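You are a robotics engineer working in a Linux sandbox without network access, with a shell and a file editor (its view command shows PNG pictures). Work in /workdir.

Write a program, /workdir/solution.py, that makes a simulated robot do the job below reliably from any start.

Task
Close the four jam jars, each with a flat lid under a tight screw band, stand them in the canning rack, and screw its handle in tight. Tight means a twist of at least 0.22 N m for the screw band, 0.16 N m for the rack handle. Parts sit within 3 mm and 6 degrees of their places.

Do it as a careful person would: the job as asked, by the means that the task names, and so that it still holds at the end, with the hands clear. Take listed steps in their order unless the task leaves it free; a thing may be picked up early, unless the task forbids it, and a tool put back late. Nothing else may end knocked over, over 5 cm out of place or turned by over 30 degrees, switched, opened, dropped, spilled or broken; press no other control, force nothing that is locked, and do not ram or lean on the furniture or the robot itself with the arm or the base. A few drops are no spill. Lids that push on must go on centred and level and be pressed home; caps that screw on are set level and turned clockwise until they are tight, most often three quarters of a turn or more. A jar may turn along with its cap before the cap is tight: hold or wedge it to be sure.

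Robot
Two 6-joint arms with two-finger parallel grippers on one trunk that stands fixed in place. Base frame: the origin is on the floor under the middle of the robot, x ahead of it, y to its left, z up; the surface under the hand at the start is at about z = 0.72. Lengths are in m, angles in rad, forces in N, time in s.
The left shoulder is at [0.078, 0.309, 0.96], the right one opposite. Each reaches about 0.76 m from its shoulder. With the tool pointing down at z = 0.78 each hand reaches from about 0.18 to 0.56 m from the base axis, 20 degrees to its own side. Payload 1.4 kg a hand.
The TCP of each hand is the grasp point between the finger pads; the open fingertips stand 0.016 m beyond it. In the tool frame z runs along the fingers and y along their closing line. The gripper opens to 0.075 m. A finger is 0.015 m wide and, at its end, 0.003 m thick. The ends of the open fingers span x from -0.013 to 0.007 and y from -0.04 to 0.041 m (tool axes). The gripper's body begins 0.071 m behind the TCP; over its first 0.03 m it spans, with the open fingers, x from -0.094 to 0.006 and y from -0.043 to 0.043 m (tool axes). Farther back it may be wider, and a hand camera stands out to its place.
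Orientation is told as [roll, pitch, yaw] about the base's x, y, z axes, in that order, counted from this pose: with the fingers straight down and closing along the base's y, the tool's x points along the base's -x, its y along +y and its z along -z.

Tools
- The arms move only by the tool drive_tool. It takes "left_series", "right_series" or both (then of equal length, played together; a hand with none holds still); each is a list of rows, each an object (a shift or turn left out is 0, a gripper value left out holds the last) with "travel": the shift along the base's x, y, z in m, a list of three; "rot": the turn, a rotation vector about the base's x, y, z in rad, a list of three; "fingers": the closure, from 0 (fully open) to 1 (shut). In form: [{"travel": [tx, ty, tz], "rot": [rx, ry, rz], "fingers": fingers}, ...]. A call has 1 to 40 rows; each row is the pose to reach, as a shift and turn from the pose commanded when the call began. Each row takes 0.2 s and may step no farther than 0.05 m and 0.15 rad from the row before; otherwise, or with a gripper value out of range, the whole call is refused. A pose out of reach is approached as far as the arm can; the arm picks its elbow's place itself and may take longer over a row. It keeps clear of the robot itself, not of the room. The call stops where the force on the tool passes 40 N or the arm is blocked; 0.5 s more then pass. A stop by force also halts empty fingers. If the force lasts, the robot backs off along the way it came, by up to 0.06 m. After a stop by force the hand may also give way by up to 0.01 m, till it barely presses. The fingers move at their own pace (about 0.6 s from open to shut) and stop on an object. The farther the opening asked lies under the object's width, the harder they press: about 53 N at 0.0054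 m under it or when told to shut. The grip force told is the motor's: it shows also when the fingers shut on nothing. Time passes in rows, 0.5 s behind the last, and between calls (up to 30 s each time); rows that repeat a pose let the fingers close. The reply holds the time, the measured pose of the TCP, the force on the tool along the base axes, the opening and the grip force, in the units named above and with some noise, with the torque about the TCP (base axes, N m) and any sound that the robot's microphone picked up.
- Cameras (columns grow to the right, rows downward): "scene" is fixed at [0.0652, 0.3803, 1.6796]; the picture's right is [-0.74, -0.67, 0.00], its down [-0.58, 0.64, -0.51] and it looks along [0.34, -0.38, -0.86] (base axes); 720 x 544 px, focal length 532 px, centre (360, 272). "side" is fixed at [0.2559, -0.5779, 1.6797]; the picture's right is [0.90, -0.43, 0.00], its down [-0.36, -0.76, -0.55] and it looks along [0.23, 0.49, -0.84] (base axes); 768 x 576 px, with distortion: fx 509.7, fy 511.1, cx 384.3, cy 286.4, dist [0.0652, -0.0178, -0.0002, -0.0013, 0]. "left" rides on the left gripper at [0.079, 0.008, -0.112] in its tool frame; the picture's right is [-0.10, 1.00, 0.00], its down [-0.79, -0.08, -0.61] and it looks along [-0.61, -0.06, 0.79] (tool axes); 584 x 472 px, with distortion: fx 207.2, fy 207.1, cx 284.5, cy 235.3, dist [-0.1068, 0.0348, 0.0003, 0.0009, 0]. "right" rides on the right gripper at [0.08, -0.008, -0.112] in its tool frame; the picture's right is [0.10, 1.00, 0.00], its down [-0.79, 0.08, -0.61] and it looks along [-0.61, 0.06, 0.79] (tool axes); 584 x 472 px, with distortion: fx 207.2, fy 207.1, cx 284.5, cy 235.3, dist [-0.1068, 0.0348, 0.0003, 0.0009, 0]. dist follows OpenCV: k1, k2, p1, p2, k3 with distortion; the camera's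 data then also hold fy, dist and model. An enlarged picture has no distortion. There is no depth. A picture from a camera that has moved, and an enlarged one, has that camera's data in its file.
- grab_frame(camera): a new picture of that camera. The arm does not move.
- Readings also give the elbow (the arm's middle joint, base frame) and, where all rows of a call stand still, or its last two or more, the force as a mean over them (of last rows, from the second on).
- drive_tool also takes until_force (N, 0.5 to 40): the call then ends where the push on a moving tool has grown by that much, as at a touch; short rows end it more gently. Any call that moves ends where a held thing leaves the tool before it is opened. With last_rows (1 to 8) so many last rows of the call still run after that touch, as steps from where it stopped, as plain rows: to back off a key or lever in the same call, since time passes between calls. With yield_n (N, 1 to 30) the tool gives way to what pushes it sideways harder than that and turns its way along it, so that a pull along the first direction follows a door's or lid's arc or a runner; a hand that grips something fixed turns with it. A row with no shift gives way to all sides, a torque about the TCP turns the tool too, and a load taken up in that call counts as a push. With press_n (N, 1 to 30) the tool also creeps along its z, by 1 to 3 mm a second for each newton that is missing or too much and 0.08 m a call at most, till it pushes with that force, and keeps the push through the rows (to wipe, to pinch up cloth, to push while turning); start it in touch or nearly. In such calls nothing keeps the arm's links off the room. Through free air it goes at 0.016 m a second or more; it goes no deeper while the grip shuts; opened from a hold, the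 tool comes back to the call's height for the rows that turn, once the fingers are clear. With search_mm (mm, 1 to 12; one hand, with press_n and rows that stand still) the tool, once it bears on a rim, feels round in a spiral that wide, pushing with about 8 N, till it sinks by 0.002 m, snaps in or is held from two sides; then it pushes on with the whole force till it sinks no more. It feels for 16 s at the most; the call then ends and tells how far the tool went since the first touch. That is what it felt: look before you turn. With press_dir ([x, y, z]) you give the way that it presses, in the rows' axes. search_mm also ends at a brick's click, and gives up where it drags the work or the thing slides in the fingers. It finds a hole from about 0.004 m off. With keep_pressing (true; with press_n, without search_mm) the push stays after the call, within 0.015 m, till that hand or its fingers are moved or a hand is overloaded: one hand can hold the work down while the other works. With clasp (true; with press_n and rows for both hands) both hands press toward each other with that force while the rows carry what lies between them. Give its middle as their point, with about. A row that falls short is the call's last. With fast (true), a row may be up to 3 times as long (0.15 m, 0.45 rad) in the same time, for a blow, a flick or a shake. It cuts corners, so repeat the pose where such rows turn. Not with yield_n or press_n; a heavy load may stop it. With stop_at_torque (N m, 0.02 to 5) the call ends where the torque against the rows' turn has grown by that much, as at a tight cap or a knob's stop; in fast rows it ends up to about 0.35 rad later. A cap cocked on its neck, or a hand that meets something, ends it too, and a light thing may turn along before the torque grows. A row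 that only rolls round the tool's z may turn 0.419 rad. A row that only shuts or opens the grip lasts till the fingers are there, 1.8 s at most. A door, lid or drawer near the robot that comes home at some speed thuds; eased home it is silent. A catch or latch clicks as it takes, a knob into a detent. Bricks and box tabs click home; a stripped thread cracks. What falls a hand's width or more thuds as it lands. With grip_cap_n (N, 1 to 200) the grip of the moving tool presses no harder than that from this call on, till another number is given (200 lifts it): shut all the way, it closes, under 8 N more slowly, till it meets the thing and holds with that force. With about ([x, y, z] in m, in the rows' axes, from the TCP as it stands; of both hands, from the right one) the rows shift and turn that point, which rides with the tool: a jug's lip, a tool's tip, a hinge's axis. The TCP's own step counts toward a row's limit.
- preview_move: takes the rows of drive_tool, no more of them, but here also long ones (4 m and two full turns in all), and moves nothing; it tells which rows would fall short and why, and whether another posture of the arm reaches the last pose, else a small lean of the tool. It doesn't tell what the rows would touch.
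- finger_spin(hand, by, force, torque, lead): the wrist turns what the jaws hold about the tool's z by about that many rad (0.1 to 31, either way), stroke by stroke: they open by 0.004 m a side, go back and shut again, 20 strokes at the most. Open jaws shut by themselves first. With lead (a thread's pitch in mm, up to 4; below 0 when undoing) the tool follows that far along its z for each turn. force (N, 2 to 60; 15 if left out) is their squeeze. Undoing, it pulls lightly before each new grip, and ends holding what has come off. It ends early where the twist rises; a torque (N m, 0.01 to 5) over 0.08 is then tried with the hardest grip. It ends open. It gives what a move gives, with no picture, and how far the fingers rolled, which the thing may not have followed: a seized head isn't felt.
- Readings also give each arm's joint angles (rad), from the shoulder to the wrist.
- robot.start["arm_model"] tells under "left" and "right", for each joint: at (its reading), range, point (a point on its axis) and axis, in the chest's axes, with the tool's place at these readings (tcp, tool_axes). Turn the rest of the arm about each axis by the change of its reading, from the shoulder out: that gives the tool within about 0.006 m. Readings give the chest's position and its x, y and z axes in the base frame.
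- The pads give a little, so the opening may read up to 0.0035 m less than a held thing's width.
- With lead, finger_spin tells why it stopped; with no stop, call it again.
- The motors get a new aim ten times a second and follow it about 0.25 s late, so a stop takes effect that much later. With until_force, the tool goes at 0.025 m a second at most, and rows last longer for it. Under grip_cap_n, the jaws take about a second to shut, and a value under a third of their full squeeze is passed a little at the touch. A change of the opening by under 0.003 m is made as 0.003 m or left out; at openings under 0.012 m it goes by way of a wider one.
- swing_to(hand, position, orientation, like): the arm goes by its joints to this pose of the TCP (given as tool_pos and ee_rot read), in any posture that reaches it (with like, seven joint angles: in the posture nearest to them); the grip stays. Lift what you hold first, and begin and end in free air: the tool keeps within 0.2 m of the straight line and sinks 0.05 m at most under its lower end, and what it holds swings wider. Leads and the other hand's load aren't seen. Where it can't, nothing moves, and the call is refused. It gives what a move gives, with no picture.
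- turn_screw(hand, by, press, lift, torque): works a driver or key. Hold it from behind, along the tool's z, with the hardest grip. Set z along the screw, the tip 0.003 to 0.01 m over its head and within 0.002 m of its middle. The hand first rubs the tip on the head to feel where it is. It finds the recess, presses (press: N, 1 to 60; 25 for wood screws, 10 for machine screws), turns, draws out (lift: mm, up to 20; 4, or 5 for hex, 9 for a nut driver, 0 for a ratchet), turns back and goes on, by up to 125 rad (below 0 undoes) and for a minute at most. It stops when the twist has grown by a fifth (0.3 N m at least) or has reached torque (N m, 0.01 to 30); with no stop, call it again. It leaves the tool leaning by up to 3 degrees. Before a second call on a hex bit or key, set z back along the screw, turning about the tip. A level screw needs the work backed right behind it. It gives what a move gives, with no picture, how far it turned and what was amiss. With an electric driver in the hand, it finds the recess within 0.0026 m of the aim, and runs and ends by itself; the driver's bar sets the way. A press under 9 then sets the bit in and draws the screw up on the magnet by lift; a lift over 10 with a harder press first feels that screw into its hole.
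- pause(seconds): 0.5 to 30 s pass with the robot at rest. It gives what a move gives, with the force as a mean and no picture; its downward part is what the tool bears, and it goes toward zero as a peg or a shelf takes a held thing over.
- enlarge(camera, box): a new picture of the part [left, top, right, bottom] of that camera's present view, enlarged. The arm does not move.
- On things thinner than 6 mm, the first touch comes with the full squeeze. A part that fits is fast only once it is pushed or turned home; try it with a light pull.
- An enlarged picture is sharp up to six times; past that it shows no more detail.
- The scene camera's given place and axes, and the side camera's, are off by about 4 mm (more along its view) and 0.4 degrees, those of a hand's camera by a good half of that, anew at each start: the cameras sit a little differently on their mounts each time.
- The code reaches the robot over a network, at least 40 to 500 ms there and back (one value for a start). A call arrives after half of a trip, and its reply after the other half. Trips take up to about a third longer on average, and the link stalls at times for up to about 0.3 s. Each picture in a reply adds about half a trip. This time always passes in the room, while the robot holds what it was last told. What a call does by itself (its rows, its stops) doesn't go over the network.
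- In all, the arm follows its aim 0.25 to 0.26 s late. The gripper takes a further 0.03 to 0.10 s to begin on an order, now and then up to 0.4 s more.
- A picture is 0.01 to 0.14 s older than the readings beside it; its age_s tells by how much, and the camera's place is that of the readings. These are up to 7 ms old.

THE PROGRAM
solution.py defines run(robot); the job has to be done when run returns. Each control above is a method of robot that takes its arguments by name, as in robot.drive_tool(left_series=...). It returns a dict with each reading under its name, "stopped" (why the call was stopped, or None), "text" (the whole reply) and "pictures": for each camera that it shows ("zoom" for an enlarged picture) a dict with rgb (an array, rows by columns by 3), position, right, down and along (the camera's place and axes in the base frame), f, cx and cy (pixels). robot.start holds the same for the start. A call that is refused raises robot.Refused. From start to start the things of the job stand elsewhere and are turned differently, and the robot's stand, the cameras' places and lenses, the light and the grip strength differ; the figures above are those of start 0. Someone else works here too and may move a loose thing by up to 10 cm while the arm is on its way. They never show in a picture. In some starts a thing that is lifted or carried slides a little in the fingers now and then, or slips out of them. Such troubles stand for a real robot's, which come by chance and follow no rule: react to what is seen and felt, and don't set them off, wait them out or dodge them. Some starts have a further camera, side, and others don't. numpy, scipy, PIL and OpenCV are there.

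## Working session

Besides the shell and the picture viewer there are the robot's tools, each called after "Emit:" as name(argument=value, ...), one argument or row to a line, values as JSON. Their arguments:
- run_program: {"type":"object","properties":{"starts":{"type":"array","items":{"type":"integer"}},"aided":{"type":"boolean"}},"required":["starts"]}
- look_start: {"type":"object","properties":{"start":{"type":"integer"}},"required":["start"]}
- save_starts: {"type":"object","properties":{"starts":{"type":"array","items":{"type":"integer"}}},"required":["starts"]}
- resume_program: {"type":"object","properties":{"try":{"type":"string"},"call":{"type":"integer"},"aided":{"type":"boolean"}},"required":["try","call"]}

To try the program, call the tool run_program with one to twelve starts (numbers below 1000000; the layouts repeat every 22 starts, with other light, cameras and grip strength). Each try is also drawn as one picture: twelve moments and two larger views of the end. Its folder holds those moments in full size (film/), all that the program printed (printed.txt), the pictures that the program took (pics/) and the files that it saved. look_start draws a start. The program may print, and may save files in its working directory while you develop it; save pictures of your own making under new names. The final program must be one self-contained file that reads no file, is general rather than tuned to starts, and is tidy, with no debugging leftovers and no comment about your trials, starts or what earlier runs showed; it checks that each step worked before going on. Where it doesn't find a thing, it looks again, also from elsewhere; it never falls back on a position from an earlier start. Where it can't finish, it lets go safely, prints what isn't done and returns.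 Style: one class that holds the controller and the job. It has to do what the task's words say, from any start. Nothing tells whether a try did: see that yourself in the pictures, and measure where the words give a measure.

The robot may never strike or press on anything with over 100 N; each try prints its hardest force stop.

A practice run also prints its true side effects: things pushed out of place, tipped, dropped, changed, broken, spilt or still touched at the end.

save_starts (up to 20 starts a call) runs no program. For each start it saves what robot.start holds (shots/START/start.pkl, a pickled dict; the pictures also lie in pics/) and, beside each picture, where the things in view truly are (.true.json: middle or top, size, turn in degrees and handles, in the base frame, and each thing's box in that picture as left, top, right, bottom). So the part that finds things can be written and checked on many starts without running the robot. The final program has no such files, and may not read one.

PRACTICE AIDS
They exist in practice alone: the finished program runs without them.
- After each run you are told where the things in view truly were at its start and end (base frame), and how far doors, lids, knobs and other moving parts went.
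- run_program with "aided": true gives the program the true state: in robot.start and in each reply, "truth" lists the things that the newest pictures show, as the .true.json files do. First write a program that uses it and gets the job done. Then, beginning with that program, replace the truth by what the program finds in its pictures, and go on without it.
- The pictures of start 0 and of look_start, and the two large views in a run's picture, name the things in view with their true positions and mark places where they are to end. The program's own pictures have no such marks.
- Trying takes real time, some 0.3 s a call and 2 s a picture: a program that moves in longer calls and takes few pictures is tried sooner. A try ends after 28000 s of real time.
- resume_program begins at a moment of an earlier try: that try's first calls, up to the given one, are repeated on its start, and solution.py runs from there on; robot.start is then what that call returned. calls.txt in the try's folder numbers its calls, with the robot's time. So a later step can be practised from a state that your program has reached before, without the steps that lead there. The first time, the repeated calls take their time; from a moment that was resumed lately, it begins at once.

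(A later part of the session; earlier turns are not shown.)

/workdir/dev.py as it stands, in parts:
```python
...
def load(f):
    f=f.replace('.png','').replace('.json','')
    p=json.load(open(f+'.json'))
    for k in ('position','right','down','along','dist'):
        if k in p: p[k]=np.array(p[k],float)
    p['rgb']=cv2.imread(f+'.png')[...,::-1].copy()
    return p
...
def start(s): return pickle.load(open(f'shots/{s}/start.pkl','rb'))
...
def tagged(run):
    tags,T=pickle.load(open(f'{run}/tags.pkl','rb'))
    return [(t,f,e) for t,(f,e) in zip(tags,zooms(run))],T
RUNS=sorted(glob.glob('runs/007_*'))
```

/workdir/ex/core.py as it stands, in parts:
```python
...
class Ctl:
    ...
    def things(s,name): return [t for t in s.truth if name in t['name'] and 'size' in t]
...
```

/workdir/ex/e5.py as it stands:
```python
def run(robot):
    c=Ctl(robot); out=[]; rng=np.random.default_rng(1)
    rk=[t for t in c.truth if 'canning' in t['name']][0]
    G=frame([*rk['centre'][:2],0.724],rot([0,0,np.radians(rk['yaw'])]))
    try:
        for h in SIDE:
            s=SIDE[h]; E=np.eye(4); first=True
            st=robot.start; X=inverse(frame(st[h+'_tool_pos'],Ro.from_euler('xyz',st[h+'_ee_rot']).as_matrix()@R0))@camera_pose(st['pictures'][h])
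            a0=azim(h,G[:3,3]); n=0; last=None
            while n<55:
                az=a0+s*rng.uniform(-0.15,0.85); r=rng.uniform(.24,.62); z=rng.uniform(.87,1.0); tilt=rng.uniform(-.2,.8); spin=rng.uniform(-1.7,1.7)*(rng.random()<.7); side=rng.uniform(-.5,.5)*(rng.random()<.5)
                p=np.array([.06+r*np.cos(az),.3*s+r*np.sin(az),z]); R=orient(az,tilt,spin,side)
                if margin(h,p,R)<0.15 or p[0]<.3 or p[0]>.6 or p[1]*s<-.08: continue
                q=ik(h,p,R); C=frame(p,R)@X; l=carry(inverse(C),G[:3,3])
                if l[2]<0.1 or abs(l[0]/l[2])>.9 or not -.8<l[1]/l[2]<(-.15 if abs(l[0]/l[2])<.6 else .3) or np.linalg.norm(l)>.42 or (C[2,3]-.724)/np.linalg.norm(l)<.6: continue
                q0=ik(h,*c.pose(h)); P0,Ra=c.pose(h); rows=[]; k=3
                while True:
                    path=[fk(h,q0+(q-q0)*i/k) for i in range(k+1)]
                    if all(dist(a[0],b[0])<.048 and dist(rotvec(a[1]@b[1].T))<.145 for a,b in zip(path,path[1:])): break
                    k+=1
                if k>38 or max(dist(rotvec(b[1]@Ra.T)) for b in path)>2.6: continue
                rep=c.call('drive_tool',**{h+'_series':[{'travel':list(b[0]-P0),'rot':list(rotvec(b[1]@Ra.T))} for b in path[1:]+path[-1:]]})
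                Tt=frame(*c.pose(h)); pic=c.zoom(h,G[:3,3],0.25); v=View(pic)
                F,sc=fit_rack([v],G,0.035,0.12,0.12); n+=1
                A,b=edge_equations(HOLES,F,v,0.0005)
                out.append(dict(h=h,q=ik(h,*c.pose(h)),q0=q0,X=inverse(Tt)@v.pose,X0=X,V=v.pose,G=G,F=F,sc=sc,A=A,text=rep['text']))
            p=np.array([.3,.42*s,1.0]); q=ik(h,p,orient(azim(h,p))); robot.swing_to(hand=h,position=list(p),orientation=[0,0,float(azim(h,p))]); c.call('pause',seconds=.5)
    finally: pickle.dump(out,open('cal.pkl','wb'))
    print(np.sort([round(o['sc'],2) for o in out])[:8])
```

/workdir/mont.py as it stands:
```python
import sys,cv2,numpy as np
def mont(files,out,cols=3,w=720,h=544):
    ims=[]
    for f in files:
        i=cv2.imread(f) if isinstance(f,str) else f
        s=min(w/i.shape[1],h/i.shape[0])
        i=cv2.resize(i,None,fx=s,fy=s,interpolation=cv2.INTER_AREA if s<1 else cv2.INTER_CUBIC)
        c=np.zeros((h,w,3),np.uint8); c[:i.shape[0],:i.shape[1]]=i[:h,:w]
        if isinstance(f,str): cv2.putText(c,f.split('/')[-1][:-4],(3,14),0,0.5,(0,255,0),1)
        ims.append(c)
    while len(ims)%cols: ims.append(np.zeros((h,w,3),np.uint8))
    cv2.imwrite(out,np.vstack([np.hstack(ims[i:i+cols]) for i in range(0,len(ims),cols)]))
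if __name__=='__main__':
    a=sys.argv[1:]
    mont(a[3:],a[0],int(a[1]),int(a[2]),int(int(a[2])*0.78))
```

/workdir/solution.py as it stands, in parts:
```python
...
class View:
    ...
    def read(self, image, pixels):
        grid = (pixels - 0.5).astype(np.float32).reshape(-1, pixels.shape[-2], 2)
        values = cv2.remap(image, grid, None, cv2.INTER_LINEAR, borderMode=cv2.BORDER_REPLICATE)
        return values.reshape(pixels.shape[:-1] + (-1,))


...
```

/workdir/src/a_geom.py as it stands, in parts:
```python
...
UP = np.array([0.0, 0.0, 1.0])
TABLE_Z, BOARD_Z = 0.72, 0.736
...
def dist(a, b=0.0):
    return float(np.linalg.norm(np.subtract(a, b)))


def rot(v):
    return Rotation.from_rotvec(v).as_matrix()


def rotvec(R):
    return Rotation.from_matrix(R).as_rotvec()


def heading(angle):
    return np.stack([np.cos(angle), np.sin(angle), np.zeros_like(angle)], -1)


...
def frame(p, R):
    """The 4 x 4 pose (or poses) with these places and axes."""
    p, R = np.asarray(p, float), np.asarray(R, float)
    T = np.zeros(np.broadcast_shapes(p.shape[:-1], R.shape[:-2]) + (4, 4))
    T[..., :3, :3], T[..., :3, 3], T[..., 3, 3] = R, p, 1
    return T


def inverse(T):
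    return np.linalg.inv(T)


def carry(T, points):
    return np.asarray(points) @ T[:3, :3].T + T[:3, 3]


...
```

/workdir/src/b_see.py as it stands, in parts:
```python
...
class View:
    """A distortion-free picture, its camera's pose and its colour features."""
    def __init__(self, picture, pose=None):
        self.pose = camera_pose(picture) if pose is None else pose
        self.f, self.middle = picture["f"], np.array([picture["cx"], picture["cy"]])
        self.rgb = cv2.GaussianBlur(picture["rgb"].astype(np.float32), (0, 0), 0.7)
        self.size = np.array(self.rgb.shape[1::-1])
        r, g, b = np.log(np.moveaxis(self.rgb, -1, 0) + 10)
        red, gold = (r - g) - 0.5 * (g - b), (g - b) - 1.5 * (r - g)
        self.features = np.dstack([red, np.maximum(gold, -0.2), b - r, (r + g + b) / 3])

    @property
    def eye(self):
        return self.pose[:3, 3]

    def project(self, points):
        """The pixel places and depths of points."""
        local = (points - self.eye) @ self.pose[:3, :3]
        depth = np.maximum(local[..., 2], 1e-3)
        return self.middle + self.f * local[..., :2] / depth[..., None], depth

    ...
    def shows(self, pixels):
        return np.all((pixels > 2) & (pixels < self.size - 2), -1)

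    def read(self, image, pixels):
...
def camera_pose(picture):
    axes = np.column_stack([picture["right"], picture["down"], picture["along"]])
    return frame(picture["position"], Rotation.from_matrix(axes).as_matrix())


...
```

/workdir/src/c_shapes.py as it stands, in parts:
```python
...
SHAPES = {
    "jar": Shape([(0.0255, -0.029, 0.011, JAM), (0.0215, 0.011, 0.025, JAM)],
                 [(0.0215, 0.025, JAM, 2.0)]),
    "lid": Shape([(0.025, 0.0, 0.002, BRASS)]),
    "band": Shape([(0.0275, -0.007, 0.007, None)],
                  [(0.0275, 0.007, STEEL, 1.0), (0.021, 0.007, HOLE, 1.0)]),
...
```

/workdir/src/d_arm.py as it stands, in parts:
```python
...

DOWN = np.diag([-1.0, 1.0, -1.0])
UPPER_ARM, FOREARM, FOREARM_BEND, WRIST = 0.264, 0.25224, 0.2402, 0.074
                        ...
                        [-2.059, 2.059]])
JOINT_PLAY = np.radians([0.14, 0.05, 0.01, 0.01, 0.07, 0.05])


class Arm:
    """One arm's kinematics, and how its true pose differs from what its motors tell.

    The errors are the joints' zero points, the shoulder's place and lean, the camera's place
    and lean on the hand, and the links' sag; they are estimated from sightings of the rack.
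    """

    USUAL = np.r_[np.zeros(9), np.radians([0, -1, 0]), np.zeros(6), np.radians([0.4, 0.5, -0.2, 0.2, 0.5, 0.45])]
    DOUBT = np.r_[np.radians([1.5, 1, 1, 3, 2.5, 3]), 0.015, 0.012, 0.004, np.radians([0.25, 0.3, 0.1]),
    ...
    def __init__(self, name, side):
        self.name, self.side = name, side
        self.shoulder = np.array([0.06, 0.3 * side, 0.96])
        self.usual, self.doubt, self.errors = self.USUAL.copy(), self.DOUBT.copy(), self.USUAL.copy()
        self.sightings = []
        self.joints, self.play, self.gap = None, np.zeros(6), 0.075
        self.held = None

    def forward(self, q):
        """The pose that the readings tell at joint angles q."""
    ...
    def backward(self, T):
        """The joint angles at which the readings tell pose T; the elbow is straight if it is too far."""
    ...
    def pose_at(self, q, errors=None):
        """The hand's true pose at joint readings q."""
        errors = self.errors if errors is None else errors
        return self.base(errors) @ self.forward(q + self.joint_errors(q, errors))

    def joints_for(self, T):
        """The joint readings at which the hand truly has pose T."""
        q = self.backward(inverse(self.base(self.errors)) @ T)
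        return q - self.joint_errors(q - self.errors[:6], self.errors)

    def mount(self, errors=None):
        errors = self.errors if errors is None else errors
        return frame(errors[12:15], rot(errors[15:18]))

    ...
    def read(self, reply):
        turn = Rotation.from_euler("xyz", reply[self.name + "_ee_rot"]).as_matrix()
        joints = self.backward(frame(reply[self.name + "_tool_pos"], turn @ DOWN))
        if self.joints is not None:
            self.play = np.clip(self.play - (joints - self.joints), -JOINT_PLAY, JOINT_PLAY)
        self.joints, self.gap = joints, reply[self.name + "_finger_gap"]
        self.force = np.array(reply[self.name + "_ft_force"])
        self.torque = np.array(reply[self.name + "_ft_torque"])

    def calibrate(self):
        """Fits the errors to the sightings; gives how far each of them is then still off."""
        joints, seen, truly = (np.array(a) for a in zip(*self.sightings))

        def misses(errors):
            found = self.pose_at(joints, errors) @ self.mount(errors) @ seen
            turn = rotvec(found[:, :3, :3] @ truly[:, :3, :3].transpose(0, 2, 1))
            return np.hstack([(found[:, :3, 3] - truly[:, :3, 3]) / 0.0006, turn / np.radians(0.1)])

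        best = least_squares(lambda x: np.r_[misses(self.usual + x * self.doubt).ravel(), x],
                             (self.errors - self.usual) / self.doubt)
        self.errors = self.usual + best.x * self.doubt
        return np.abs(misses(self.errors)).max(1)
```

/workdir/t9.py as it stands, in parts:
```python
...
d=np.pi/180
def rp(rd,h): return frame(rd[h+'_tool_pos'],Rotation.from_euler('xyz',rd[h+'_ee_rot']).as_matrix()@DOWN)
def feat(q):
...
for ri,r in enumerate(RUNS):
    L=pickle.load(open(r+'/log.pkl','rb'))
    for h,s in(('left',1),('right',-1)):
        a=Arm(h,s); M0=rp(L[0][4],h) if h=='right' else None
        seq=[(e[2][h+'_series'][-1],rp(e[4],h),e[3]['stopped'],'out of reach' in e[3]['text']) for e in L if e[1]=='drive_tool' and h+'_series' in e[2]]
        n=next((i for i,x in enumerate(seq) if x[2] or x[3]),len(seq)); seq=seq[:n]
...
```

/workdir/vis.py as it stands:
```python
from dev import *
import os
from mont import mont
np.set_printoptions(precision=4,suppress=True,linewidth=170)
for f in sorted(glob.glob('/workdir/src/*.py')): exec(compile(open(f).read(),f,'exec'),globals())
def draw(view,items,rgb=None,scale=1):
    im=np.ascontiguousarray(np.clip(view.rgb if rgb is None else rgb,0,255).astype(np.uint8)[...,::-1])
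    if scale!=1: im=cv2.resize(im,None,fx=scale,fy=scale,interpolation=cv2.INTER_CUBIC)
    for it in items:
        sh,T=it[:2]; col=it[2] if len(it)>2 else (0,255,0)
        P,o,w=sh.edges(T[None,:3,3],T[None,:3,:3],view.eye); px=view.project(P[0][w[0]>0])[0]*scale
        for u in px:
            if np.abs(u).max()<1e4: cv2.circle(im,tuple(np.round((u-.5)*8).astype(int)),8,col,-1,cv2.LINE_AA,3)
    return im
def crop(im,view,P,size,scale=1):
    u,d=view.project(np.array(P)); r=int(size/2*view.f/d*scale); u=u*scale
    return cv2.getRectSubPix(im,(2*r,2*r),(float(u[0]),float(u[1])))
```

```bash
cd /workdir && cat > t10.py <<'E'
from vis import *
d=np.pi/180
def rp(rd,h): return frame(rd[h+'_tool_pos'],Rotation.from_euler('xyz',rd[h+'_ee_rot']).as_matrix()@DOWN)
def jac(a,q):
    T=a.forward(q); D=a.forward(q+1e-5*np.eye(6)); return np.c_[D[:,:3,3]-T[:3,3],rotvec(D[:,:3,:3]@T[:3,:3].T)]/1e-5
allr=[]
for r in RUNS:
  L=pickle.load(open(r+'/log.pkl','rb')); st=start(int(r.split('start')[1])) if int(r.split('start')[1])<40 else None
  for h,s in (('left',1),('right',-1)):
    if h=='left' and st is None: continue
    a=Arm(h,s); M=rp(L[0][4] if h=='right' else st,h); C=M; rows=[]
    for e in L:
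      if e[1]=='drive_tool' and h+'_series' in e[2]:
        if e[3]['stopped'] or 'out of reach' in e[3]['text']: break
        row=e[2][h+'_series'][-1]; N=rp(e[4],h); C=frame(C[:3,3]+row['travel'],rot(row['rot'])@C[:3,:3]); q=a.backward(N)
        rows.append(np.r_[(a.backward(C)-q)/d,jac(a,q)@np.r_[e[4][h+'_ft_force'],e[4][h+'_ft_torque']],(q-a.backward(M))/d]); M=N
    R=np.array(rows); allr.append(R)
    fr=[np.mean((R[:,j]*np.sign(R[:,12+j]))[np.abs(R[:,12+j])>2]) if (np.abs(R[:,12+j])>2).any() else 0 for j in range(6)]
    print(r[-7:],h[0],'slope Nm/rad',np.round([np.polyfit(R[:,j]*d,R[:,6+j],1)[0] for j in range(6)]),'fric',np.round(fr,2))
R=np.vstack(allr)
import matplotlib; matplotlib.use('Agg'); import matplotlib.pyplot as plt
fig,ax=plt.subplots(2,6,figsize=(20,7))
for j in range(6): ax[0,j].plot(R[:,j],R[:,6+j],'.'); ax[1,j].plot(np.arcsinh(R[:,12+j]),R[:,j],'.')
plt.tight_layout(); plt.savefig('v/m.png',dpi=80)
E
python3 t10.py
```

```text
_start0 l slope Nm/rad [  4.  13. -56.  -1.   1.   1.] fric [0.14 0.9  0.39 0.67 0.65 0.24]
_start0 r slope Nm/rad [ -7.  22. -99.  28.   1.   0.] fric [0.16 0.82 0.27 0.35 0.46 0.21]
start12 l slope Nm/rad [ 12.   8. -22. -21.  -1.   1.] fric [ 0.16  0.95  0.47  0.7   0.   -0.04]
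start12 r slope Nm/rad [-17.  19. -47.  26.  -1.  -0.] fric [0.15 0.89 0.41 0.38 0.71 0.3 ]
start13 l slope Nm/rad [-13.  14. -46.   8.  -4.  -1.] fric [0.19 0.93 0.56 0.44 0.59 0.24]
start13 r slope Nm/rad [-14.  25. -73. -22.   3.  -4.] fric [0.22 0.64 0.33 0.71 0.69 0.16]
start17 l slope Nm/rad [-50.   6. -34.  20.   3.  -3.] fric [0.18 0.71 0.45 0.28 0.03 0.37]
start17 r slope Nm/rad [  4.  19. -36.  35.  -4.  -2.] fric [0.2  0.9  0.45 0.33 0.4  0.23]
start21 l slope Nm/rad [-24.  16. -55.  40.  -0.  -3.] fric [0.2  1.02 0.29 0.12 0.51 0.08]
start21 r slope Nm/rad [ -7.   9. -53.  21.  -6.   4.] fric [0.11 0.96 0.34 0.32 0.68 0.19]
start46 r slope Nm/rad [ -7.  20. -42.  10.  -2.  -2.] fric [0.27 0.95 0.34 0.54 0.58 0.23]
start48 r slope Nm/rad [-29.  19. -55.   3.   4.   1.] fric [0.18 0.88 0.44 0.48 0.35 0.25]
start52 r slope Nm/rad [ 11.  25. -62.  43.  -2.   2.] fric [0.14 0.96 0.32 0.34 0.5  0.1 ]
start58 r slope Nm/rad [-24.  10. -63.  38.  -2.  -1.] fric [0.19 0.89 0.47 0.34 0.48 0.25]
start60 r slope Nm/rad [-11.  20. -71.  19.   1.   2.] fric [0.21 0.78 0.4  0.43 0.33 0.24]Traceback (most recent call last):
  File "/workdir/t10.py", line 21, in <module>
    import matplotlib; matplotlib.use('Agg'); import matplotlib.pyplot as plt
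    ^^^^^^^^^^^^^^^^^
ModuleNotFoundError: No module named 'matplotlib'
```

```bash
cd /workdir && cat >> dev.py <<'E'
def plot(x,y,w=330,h=260,title='',line=False,col=None):
    im=np.full((h,w,3),255,np.uint8); x=np.asarray(x,float); Y=np.asarray(y,float).reshape(len(x),-1)
    a,b,c,d=x.min(),x.max()+1e-9,Y.min(),Y.max()+1e-9
    f=lambda u,v:(int(10+(u-a)/(b-a)*(w-20)),int(h-14-(v-c)/(d-c)*(h-34)))
    cv2.line(im,f(a,0),f(b,0),(200,200,200)); cv2.line(im,f(0,c),f(0,d),(200,200,200))
    for k,y in enumerate(Y.T):
        cl=[(200,0,0),(0,150,0),(0,0,220),(0,140,200),(160,0,160),(0,0,0)][k%6]
        for i,(u,v) in enumerate(zip(x,y)):
            cv2.circle(im,f(u,v),1,cl,-1)
            if line and i: cv2.line(im,f(x[i-1],y[i-1]),f(u,v),cl)
    cv2.putText(im,'%s y %.2f..%.2f'%(title,c,d),(3,12),0,.42,(0,0,0)); cv2.putText(im,'x %.2f..%.2f'%(a,b),(3,h-2),0,.42,(0,0,0))
    return im
E
sed -i '/^import matplotlib/,$d' t10.py && cat >> t10.py <<'E'
mont([plot(np.arcsinh(R[:,12+j]),R[:,j],title='off%d'%(j+1)) for j in range(6)]+[plot(np.arcsinh(R[:,12+j]),R[:,6+j],title='tau%d'%(j+1)) for j in range(6)],'v/m.png',6,330,260)
E
python3 t10.py >/dev/null
```

```text
(no output)
```

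View /workdir/v/m.png

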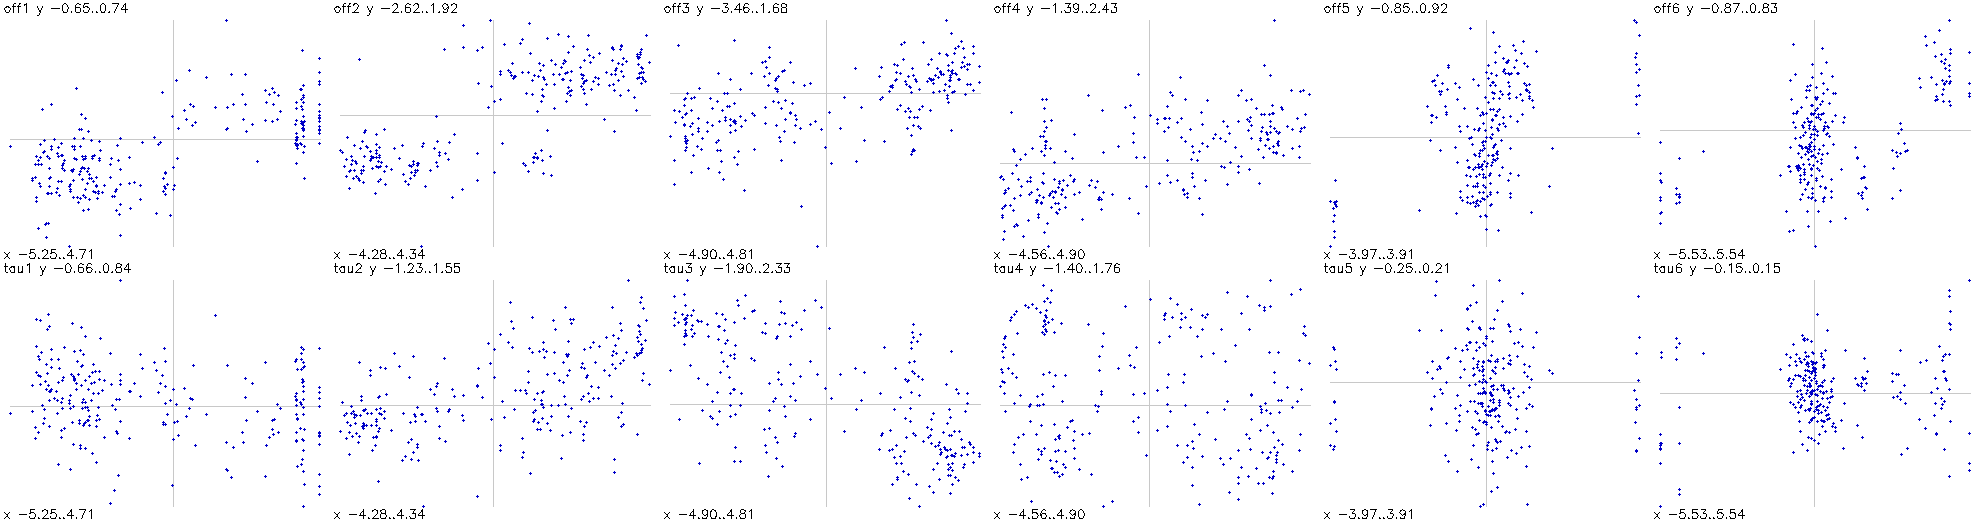

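```bash
cd /workdir && cat > ex/e6.py <<'E'
def run(robot):
    a=Arm('left',1); r=robot.start; a.read(r); C=a.forward(a.joints); log=[]
    def go(qs,tag):
        nonlocal C
        P=a.forward(np.array(qs)); rows=[{'travel':list(p[:3,3]-C[:3,3]),'rot':list(rotvec(p[:3,:3]@C[:3,:3].T))} for p in P]
        r=robot.drive_tool(left_series=rows); C=P[-1]; a.read(r); log.append((tag,np.array(qs[-1]),a.joints.copy(),np.r_[a.force,a.torque],r['clock']))
    q0=a.joints.copy(); q1=a.backward(frame([.36,.12,.88],rot([0,0,-.5])@DOWN))
    go([q0+(q1-q0)*i/12 for i in range(1,13)],'big')
    for k in range(3): go([q1]*3,'wait')
    for j in range(6):
        st=np.radians([.1,.35,.25,.25,.2,.15][j])
        for k in list(range(1,9))+list(range(7,-9,-1))+list(range(-7,1)):
            q=q1.copy(); q[j]+=k*st; go([q],j)
    pickle.dump(log,open('log.pkl','wb'))
E
(echo "import pickle"; cat src/*.py ex/e6.py) > solution.py
```

```text
(no output)
```

Emit:
run_program(
  starts=[11,12],
)

```text
start 11: the program ran to its end; ended at 164 s after 196 calls; force stops 0; side effects: none; picture: runs/009_start11/film.png
truly, at the start (base frame, m): canning rack middle [0.508, -0.079, 0.737], turned -90.0 degrees; strawberry jam jar middle [0.685, 0.016, 0.753], turned -5.0 degrees; flat lid middle [0.558, 0.155, 0.747], turned -90.0 degrees; strawberry jam jar middle [0.642, 0.329, 0.769], turned 94.0 degrees; flat lid middle [0.558, 0.235, 0.747], turned -90.0 degrees; strawberry jam jar middle [0.695, -0.331, 0.769], turned 64.0 degrees; flat lid middle [0.563, -0.326, 0.747], turned -98.0 degrees; strawberry jam jar middle [0.642, -0.417, 0.769], turned -58.0 degrees; flat lid middle [0.553, -0.405, 0.747], turned -98.0 degrees; screw band middle [0.458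, 0.099, 0.743], turned 127.0 degrees; screw band middle [0.411, 0.297, 0.738], turned -143.0 degrees; screw band middle [0.439, -0.29, 0.743], turned 92.0 degrees; screw band middle [0.39, -0.378, 0.727], turned -170.0 degrees; rack handle middle [0.609, -0.493, 0.749], turned -75.0 degrees; jam jar board middle [0.558, -0.401, 0.733], turned -98.0 degrees; jam jar board middle [0.563, 0.23, 0.732], turned -90.0 degrees
truly, at the end (base frame, m): canning rack middle [0.508, -0.079, 0.737], turned -90.0 degrees; strawberry jam jar middle [0.685, 0.016, 0.753], turned -5.0 degrees; flat lid middle [0.558, 0.155, 0.747], turned -90.0 degrees; strawberry jam jar middle [0.642, 0.329, 0.769], turned 94.0 degrees; flat lid middle [0.558, 0.235, 0.747], turned -90.0 degrees; strawberry jam jar middle [0.695, -0.331, 0.769], turned 64.0 degrees; flat lid middle [0.563, -0.326, 0.747], turned -98.0 degrees; strawberry jam jar middle [0.642, -0.417, 0.769], turned -58.0 degrees; flat lid middle [0.553, -0.405, 0.747], turned -98.0 degrees; screw band middle [0.458, 0.099, 0.743], turned 127.0 degrees; screw band middle [0.411, 0.297, 0.738], turned -143.0 degrees; screw band middle [0.439, -0.29, 0.743], turned 92.0 degrees; screw band middle [0.39, -0.378, 0.727], turned -170.0 degrees; rack handle middle [0.609, -0.493, 0.749], turned -75.0 degrees; jam jar board middle [0.563, 0.23, 0.732], turned -90.0 degrees; jam jar board middle [0.558, -0.401, 0.733], turned -98.0 degrees

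start 12: the program ran to its end; ended at 207 s after 196 calls; force stops 0; side effects: none; picture: runs/009_start12/film.png
truly, at the start (base frame, m): canning rack middle [0.595, -0.113, 0.737], turned -17.0 degrees; strawberry jam jar middle [0.659, 0.081, 0.769], turned 159.0 degrees; flat lid middle [0.558, 0.105, 0.747], turned -90.0 degrees; strawberry jam jar middle [0.699, 0.197, 0.769], turned 10.0 degrees; flat lid middle [0.558, 0.185, 0.747], turned -90.0 degrees; strawberry jam jar middle [0.72, -0.319, 0.759], turned -19.0 degrees; flat lid middle [0.531, -0.346, 0.747], turned -87.0 degrees; strawberry jam jar middle [0.67, -0.459, 0.769], turned -177.0 degrees; flat lid middle [0.535, -0.426, 0.747], turned -87.0 degrees; screw band middle [0.416, 0.065, 0.738], turned -110.0 degrees; screw band middle [0.58, 0.264, 0.743], turned 6.0 degrees; screw band middle [0.355, -0.367, 0.727], turned -132.0 degrees; screw band middle [0.361, -0.465, 0.727], turned -134.0 degrees; rack handle middle [0.472, -0.529, 0.749], turned 111.0 degrees; jam jar board middle [0.54, -0.42, 0.733], turned -87.0 degrees; yellow t-shirt middle [0.571, -0.751, 0.752], its own corners (two of the hem, then the upper outer ends) [[0.484, -0.759, 0.722], [0.557, -0.746, 0.721], [0.617, -0.85, 0.721], [0.513, -0.675, 0.721]], the middle of its top edge [0.659, -0.774, 0.722], 21% lying open
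truly, at the end (base frame, m): canning rack middle [0.595, -0.113, 0.737], turned -17.0 degrees; strawberry jam jar middle [0.659, 0.081, 0.769], turned 159.0 degrees; flat lid middle [0.558, 0.105, 0.747], turned -90.0 degrees; strawberry jam jar middle [0.699, 0.197, 0.769], turned 10.0 degrees; flat lid middle [0.558, 0.185, 0.747], turned -90.0 degrees; strawberry jam jar middle [0.72, -0.319, 0.759], turned -19.0 degrees; flat lid middle [0.531, -0.346, 0.747], turned -87.0 degrees; strawberry jam jar middle [0.67, -0.459, 0.769], turned -177.0 degrees; flat lid middle [0.535, -0.426, 0.747], turned -87.0 degrees; screw band middle [0.416, 0.065, 0.738], turned -110.0 degrees; screw band middle [0.58, 0.264, 0.743], turned 6.0 degrees; screw band middle [0.355, -0.367, 0.727], turned -132.0 degrees; screw band middle [0.361, -0.465, 0.727], turned -134.0 degrees; rack handle middle [0.472, -0.529, 0.749], turned 111.0 degrees; jam jar board middle [0.563, 0.18, 0.732], turned -90.0 degrees; jam jar board middle [0.54, -0.42, 0.733], turned -87.0 degrees
```

```bash
cd /workdir && cat > t11.py <<'E'
from vis import *
d=np.pi/180; ims=[]
for s in(11,12):
    L=pickle.load(open(f'runs/009_start{s}/log.pkl','rb')); q1=L[0][1]
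    for l in L[:4]: print(l[0],((l[1]-l[2])/d).round(2),l[3],l[4])
    for j in range(6):
        c=np.array([l[1] for l in L if l[0]==j])-q1; m=np.array([l[2] for l in L if l[0]==j])-q1
        ims.append(plot(c[:,j]/d,m/d,title='j%d'%(j+1),line=True))
    for j in range(6):
        c=np.array([l[1] for l in L if l[0]==j])-q1; m=np.array([l[3][:3] for l in L if l[0]==j])
        if s==11: ims.append(plot(c[:,j]/d,m,title='F j%d'%(j+1),line=True))
mont(ims,'v/m.png',6,330,260)
E
python3 t11.py
```

```text
big [-0.3   0.91  0.49 -0.82  0.2  -0.47] [-1.6  -0.1   0.4   0.04  0.02  0.01] 3.0
wait [-0.3   0.95  0.46 -0.83  0.2  -0.47] [-0.5   0.4   0.2   0.02  0.03  0.01] 4.2
wait [-0.29  1.03  0.32 -0.71  0.2  -0.52] [-0.5   0.6   0.2  -0.01  0.04  0.04] 5.5
wait [-0.27  0.93  0.44 -0.84  0.21 -0.5 ] [-0.3   0.1   0.2   0.01  0.    0.04] 6.7
big [ 0.12  0.95  0.03 -0.46  0.15  0.18] [ 1.5  -0.3   0.7  -0.01  0.12  0.01] 3.1
wait [ 0.15  0.98 -0.12 -0.34  0.27  0.2 ] [ 1.3  -0.1   0.2   0.01  0.03 -0.03] 4.6
wait [ 0.14  1.   -0.16 -0.31  0.27  0.2 ] [ 0.2   0.1   1.3  -0.02  0.04 -0.01] 6.0
wait [ 0.13  0.95 -0.12 -0.43  0.27  0.19] [-1.5  -0.1   1.    0.03  0.    0.  ] 7.4
```

View /workdir/v/m.png

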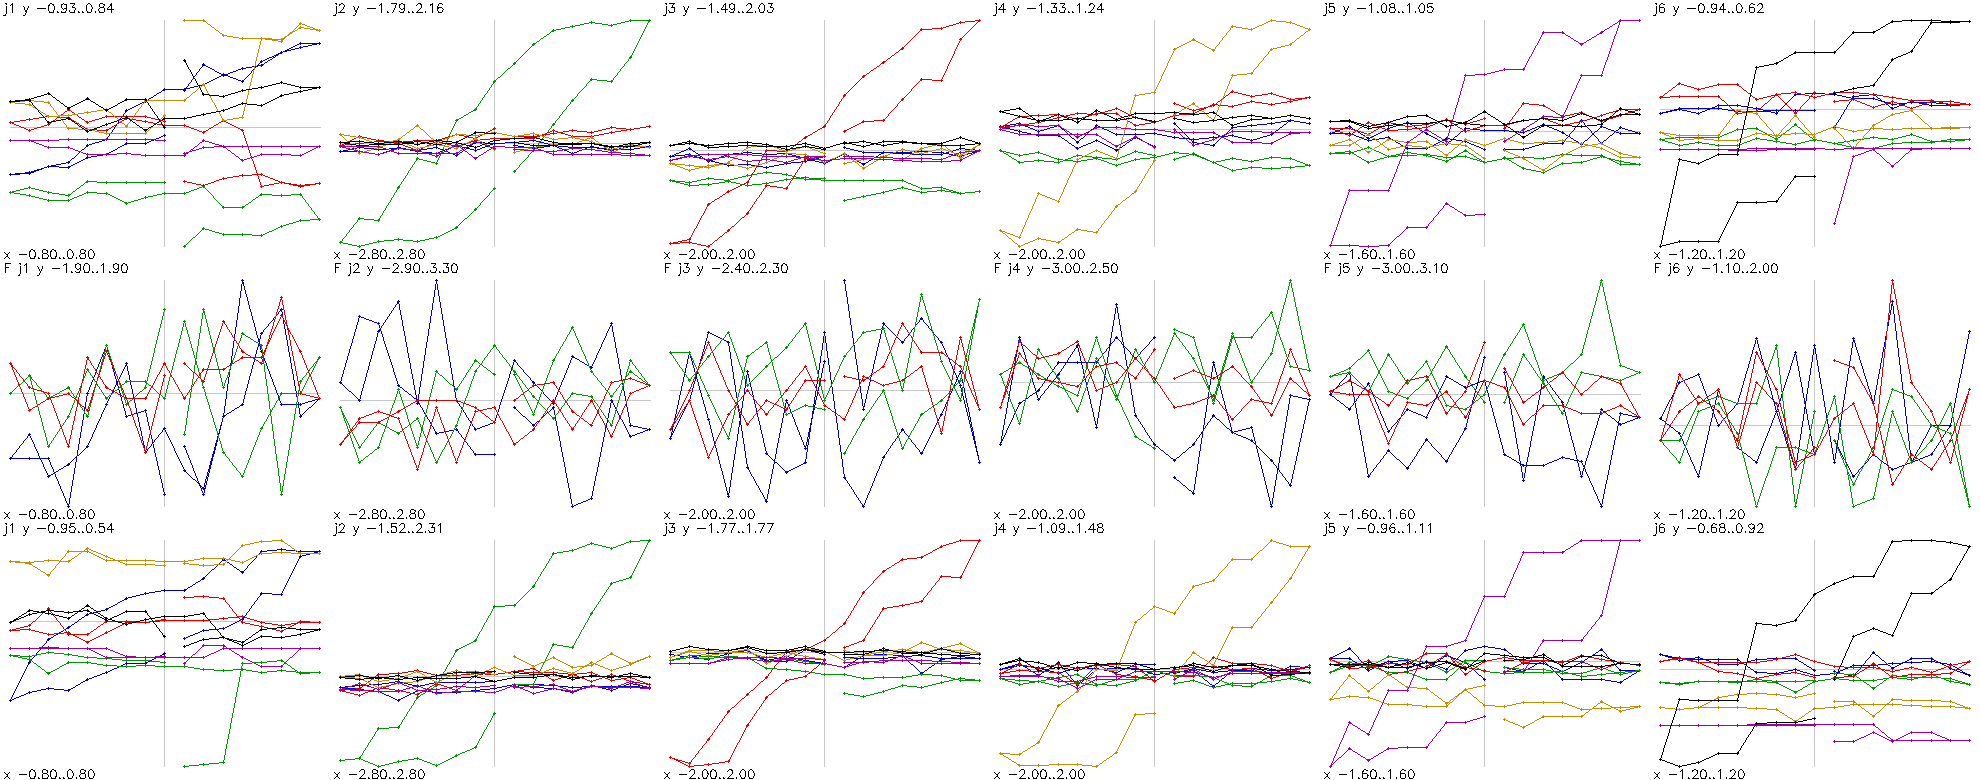

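```bash
cd /workdir
python3 - <<'E'
s=open('src/b_see.py').read()
s=s.replace('''        self.features = np.dstack([red, np.maximum(gold, -0.2), b - r, (r + g + b) / 3])
''','''        self.features = np.dstack([red, np.maximum(gold, -0.2), b - r, (r + g + b) / 3])
        self.clear = np.zeros(self.rgb.shape[:2], np.uint8)
        self.clear[2:-2, 2:-2] = 1
''')
s=s.replace('''        return np.all((pixels > 2) & (pixels < self.size - 2), -1)
''','''        column, row = np.moveaxis(np.clip(pixels, 0, self.size - 1).astype(int), -1, 0)
        return self.clear[row, column] > 0

    def cover(self, points):
        """Leaves out what lies behind the convex body with these corners."""
        pixels = np.clip(self.project(points)[0], -20000, 20000).astype(np.int32)
        cv2.fillConvexPoly(self.clear, cv2.convexHull(pixels), 0)
''')
open('src/b_see.py','w').write(s)
s=open('src/d_arm.py').read()
s=s.replace('''JOINT_PLAY =''','''JOINT_DRAG = np.radians([0.15, 0.8, 0.3, 0.45, 0.4, 0.2])
JOINT_PLAY =''')
s=s.replace("self.joints, self.play, self.gap = None, np.zeros(6), 0.075","self.joints, self.play, self.lead, self.gap = None, np.zeros(6), np.zeros(6), OPEN")
s=s.replace("DOWN = np.diag","OPEN = 0.075\nDOWN = np.diag")
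s=s.replace('''class Arm:''','''def hand_balls(gap):
    """Balls (x, y, z, radius) that fill the fingers, the palm, the wrist and the camera."""
    rungs = ((14.5, -3.5, 3), (8, -11, 4), (0, -19, 5.5), (-10, -28, 7), (-20, -37, 10), (-33, -60, 16),
             (-46, -84, 22))
    balls = [(x, side * (500 * gap + thick / 2), z, thick / 2) for z, back, thick in rungs
             for x in np.linspace(back, 6 - thick / 2, 3) for side in (-1, 1)]
    balls += [(x, y, -63, 12) for x in (-83, -44, -5) for y in (-45, -15, 15, 45)]
    balls += [(-44, 0, -100, 30), (-44, 0, -135, 30), (-44, 0, -166, 40), (45, 0, -115, 12), (88, 0, -119, 20)]
    return np.array(balls) / 1000


class Arm:''')
s=s.replace('''    def calibrate(self):''','''    def aims(self, path):
        """What to command along a path of joint angles so that friction is made up for."""
        lead, aims = self.lead, []
        for step, q in zip(np.diff(path, axis=0, prepend=[self.joints]), path):
            way = np.sign(step)
            lead = lead + way * np.clip(JOINT_DRAG - way * lead, 0, 8 * np.abs(step))
            aims.append(q + lead)
        return np.array(aims)

    def calibrate(self):''')
open('src/d_arm.py','w').write(s)
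E
cat > src/e_world.py <<'E'


# ---------------------------------------------------------------- the things

BODIES = {
    "jar": [(0.028, -0.033, 0.018), (0.0255, 0.018, 0.033)],
    "lid": [(0.025, -0.002, 0.002)],
    "band": [(0.0285, -0.007, 0.007)],
    "handle": [(0.008, -0.051, -0.033), (0.005, -0.033, 0.025), (0.016, 0.025, 0.051)],
    "rack": [(0.098, -0.004, 0.0), (0.01, 0.0, 0.022)],
}
RINGS = 0.044 * np.array([(1, 1, 0), (-1, 1, 0), (-1, -1, 0), (1, -1, 0)])
BOARD_HALF = np.array([0.14, 0.135, 0.008])


class Thing:
    """A part of the job: its kind and pose, and for a jar how far its closing has got."""

    def __init__(self, kind, pose):
        self.kind, self.pose = kind, pose
        self.stage = OPEN_JAR

    @property
    def place(self):
        return self.pose[:3, 3]

    @property
    def axis(self):
        return self.pose[:3, 2]

    @property
    def shape(self):
        return SHAPES[self.kind]

    def cylinders(self):
        """(middle, radius, half height) of the cylinders that it fills, in its own frame."""
        solids = [((low + high) / 2 * UP, r, (high - low) / 2) for r, low, high in BODIES[self.kind]]
        if self.kind == "rack":
            solids += [(ring + 0.0155 * UP, 0.034, 0.0155) for ring in RINGS]
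        if self.stage > OPEN_JAR:
            solids.append((0.029 * UP, 0.0285 if self.stage > LIDDED else 0.025, 0.007))
        return solids

    def corners(self, margin=0.0):
        """Points on the rims of its cylinders, in its own frame."""
        ring = heading(np.arange(12) * np.pi / 6)
        return np.vstack([middle + (r + margin) * ring + end * (half + margin) * UP
                          for middle, r, half in self.cylinders() for end in (-1, 1)])

    def distance(self, points):
        """How far points lie outside it."""
        local = (points - self.place) @ self.pose[:3, :3]
        if self.kind == "board":
            return box_distance(np.abs(local) - BOARD_HALF)
        return np.min([box_distance(np.stack([np.linalg.norm((local - middle)[..., :2], axis=-1) - r,
                                              np.abs(local[..., 2] - middle[2]) - half], -1))
                       for middle, r, half in self.cylinders()], 0)


OPEN_JAR, LIDDED, BANDED, CLOSED, RACKED = range(5)


def box_distance(beyond):
    return np.linalg.norm(np.maximum(beyond, 0), axis=-1) + np.minimum(beyond.max(-1), 0)


def clearance(poses, balls, things):
    """How far balls that ride on each pose stay from the table and from the things."""
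    points = poses[:, None, :3, 3] + balls[:, :3] @ poses[:, :3, :3].transpose(0, 2, 1)
    least = (points[..., 2] - TABLE_Z - balls[:, 3]).min(1)
    for thing in things:
        near = np.linalg.norm(poses[:, :3, 3] - thing.place, axis=-1) < (0.42 if thing.kind == "board" else 0.3)
        if near.any():
            least[near] = np.minimum(least[near], (thing.distance(points[near]) - balls[:, 3]).min(1))
    return least
E
cat > src/f_ctl.py <<'E'


# ---------------------------------------------------------------- the controller and the job

class Trouble(Exception):
    """A step did not work."""


class Canner:
    """Drives the robot and does the job."""

    def __init__(self, robot):
        self.robot = robot
        self.arms = [Arm("left", 1), Arm("right", -1)]
        self.cameras = robot.start["pictures"]
        self.things, self.rack = [], None
        for arm in self.arms:
            arm.read(robot.start)
            arm.eye = inverse(arm.forward(arm.joints)) @ camera_pose(self.cameras[arm.name])

    # ---- moving

    def call(self, control, **arguments):
        reply = getattr(self.robot, control)(**arguments)
        for arm in self.arms:
            arm.read(reply)
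        return reply

    def drive(self, arm, path, pace=1.0, gap=None, **options):
        """Takes the arm through these joint angles; gives the reason if it was stopped."""
        path = list(self.subdivide(arm, [arm.joints] + list(path), pace))
        while path:
            origin = arm.forward(arm.joints + arm.lead)
            aims = arm.aims(path[:40])
            poses = arm.forward(aims)
            turns = rotvec(poses[:, :3, :3] @ origin[:3, :3].T)
            count = max(1, int(np.cumprod(np.linalg.norm(turns, axis=1) < 2.8).sum()))
            rows = [{"travel": (pose[:3, 3] - origin[:3, 3]).tolist(), "rot": turn.tolist()}
                    for pose, turn in zip(poses[:count], turns)]
            if gap is not None:
                rows[0]["fingers"] = float(np.clip(1 - gap / OPEN, 0, 1))
            reply = self.call("drive_tool", **{arm.name + "_series": rows}, **options)
            arm.lead = np.clip(aims[count - 1] - arm.joints, -1.5 * JOINT_DRAG, 1.5 * JOINT_DRAG)
            if reply["stopped"]:
                return reply["stopped"]
            path = path[count:]
        return None

    @staticmethod
    def subdivide(arm, path, pace):
        """Joint angles along a path, so close together that each step is one row."""
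        path = np.array(path)
        fine = np.vstack([np.linspace(a, b, 20, endpoint=False) for a, b in zip(path, path[1:])] + [path[-1]])
        poses = arm.forward(fine)
        shift = np.linalg.norm(np.diff(poses[:, :3, 3], axis=0), axis=1) / 0.028
        turn = np.linalg.norm(rotvec(poses[1:, :3, :3] @ poses[:-1, :3, :3].transpose(0, 2, 1)), axis=1) / 0.09
        gone = np.r_[0, np.cumsum(np.maximum(shift, turn) / pace + 1e-9)]
        count = int(np.ceil(gone[-1]))
        marks = np.linspace(0, gone[-1], count + 1)[1:]
        return np.column_stack([np.interp(marks, gone, joint) for joint in fine.T])

    @staticmethod
    def line(arm, start, end):
        """Joint angles that take the hand straight from one pose to another."""
        turn = rotvec(end[:3, :3] @ start[:3, :3].T)
        count = 1 + int(max(dist(start[:3, 3], end[:3, 3]) / 0.01, dist(turn) / 0.1))
        share = np.linspace(0, 1, count + 1)[1:, None]
        return arm.joints_for(frame(start[:3, 3] + share * (end - start)[:3, 3], rot(share * turn) @ start[:3, :3]))

    def glide(self, arm, pose, pace=0.5, **options):
        return self.drive(arm, self.line(arm, arm.pose, pose), pace, **options)

    def settle(self, arm, pose, point=(0.0, 0.0, 0.0), within=0.0006, height=0.0012):
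        """Brings a point of the hand to where it would be at the pose, with the three big joints."""
        goal = carry(pose, point)
        for _ in range(5):
            miss = goal - carry(arm.pose, point)
            if dist(miss[:2]) < within and abs(miss[2]) < height:
                return
            here = carry(arm.pose_at(arm.joints), point)
            slopes = np.array([carry(T, point) - here for T in arm.pose_at(arm.joints + 1e-4 * np.eye(6)[:3])])
            if abs(miss[2]) < height:
                step = np.insert(np.linalg.lstsq(slopes[[0, 2], :2].T / 1e-4, miss[:2], rcond=None)[0], 1, 0)
            else:
                step = np.linalg.lstsq(slopes.T / 1e-4, miss, rcond=None)[0]
            step = np.r_[np.clip(step, -0.05, 0.05) * (np.abs(step) > 6e-4), 0, 0, 0]
            step += np.abs(np.sign(step)) * (arm.play + np.sign(step) * JOINT_PLAY)
            if self.drive(arm, [arm.joints + step]):
                return

    def fingers(self, arm, gap, force=200):
        rows = [{"fingers": float(np.clip(1 - gap / OPEN, 0, 1))}] * 3
        self.call("drive_tool", **{arm.name + "_series": rows}, grip_cap_n=force)

    # ---- looking

    def camera(self, source):
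        """The name of a fixed camera or of an arm's, its pose, and the pose that its pictures tell."""
        if isinstance(source, str):
            told = camera_pose(self.cameras[source])
            return source, told, told
        return source.name, source.pose @ source.mount() @ source.eye, source.forward(source.joints) @ source.eye

    def look(self, source, place, size):
        """An enlarged picture that is so high round a place; None if the camera doesn't face it."""
        name, pose, told = self.camera(source)
        lens, local = self.cameras[name], carry(inverse(pose), place)
        if local[2] < 0.4 * dist(local):
            return None
        flat = local[:2] / local[2]
        k1, k2 = lens.get("dist", (0, 0))[:2]
        pixel = [lens["cx"], lens["cy"]] + lens["f"] * flat * (1 + k1 * flat @ flat + k2 * (flat @ flat) ** 2)
        full = np.array(lens["rgb"].shape[1::-1], float)
        half = full / full[1] * np.clip(lens["f"] * size / 2 / dist(local), 30, full[1] / 2)
        pixel = np.clip(pixel, half, full - half)
        box = [float(v) for v in np.r_[pixel - half, pixel + half]]
        picture = self.robot.enlarge(camera=name, box=box)["pictures"]["zoom"]
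        return View(picture, pose @ inverse(told) @ camera_pose(picture))
E
python3 - <<'E'
import pickle,json,glob
L=pickle.load(open('/workdir/runs/007_start0/log.pkl','rb'))
from vis import *
for (t,f,e) in tagged('runs/007_start0')[0][5:22:2]:
    p=load(f); b=np.array(e[2]['box']); print(t[0],b.round(),'f',round(p['f']),'f*h/472',round(p['f']*(b[3]-b[1])/p['rgb'].shape[0]),p['cx'],p['cy'],p['rgb'].shape)
E
```

```text
scene [ 55. 213. 295. 395.] f 1592 f*h/472 532 913.6 175.9 (544, 720, 3)
survey [152.  42. 419. 258.] f 417 f*h/472 189 290.6 425.4 (475, 584, 3)
survey [154.  46. 419. 261.] f 419 f*h/472 189 287.7 419.1 (475, 584, 3)
survey [156.  49. 419. 261.] f 422 f*h/472 189 287.0 416.9 (475, 584, 3)
rack [211. 193. 376. 326.] f 710 f*h/472 199 260.5 150.2 (475, 584, 3)
rack [124. 112. 319. 269.] f 578 f*h/472 191 485.5 374.8 (475, 584, 3)
rack [ 43.   0. 498. 368.] f 244 f*h/472 189 311.1 304.2 (475, 584, 3)
close [198. 112. 362. 244.] f 702 f*h/472 196 309.5 441.8 (475, 584, 3)
close [207.  90. 361. 215.] f 732 f*h/472 193 294.7 548.2 (475, 584, 3)
```

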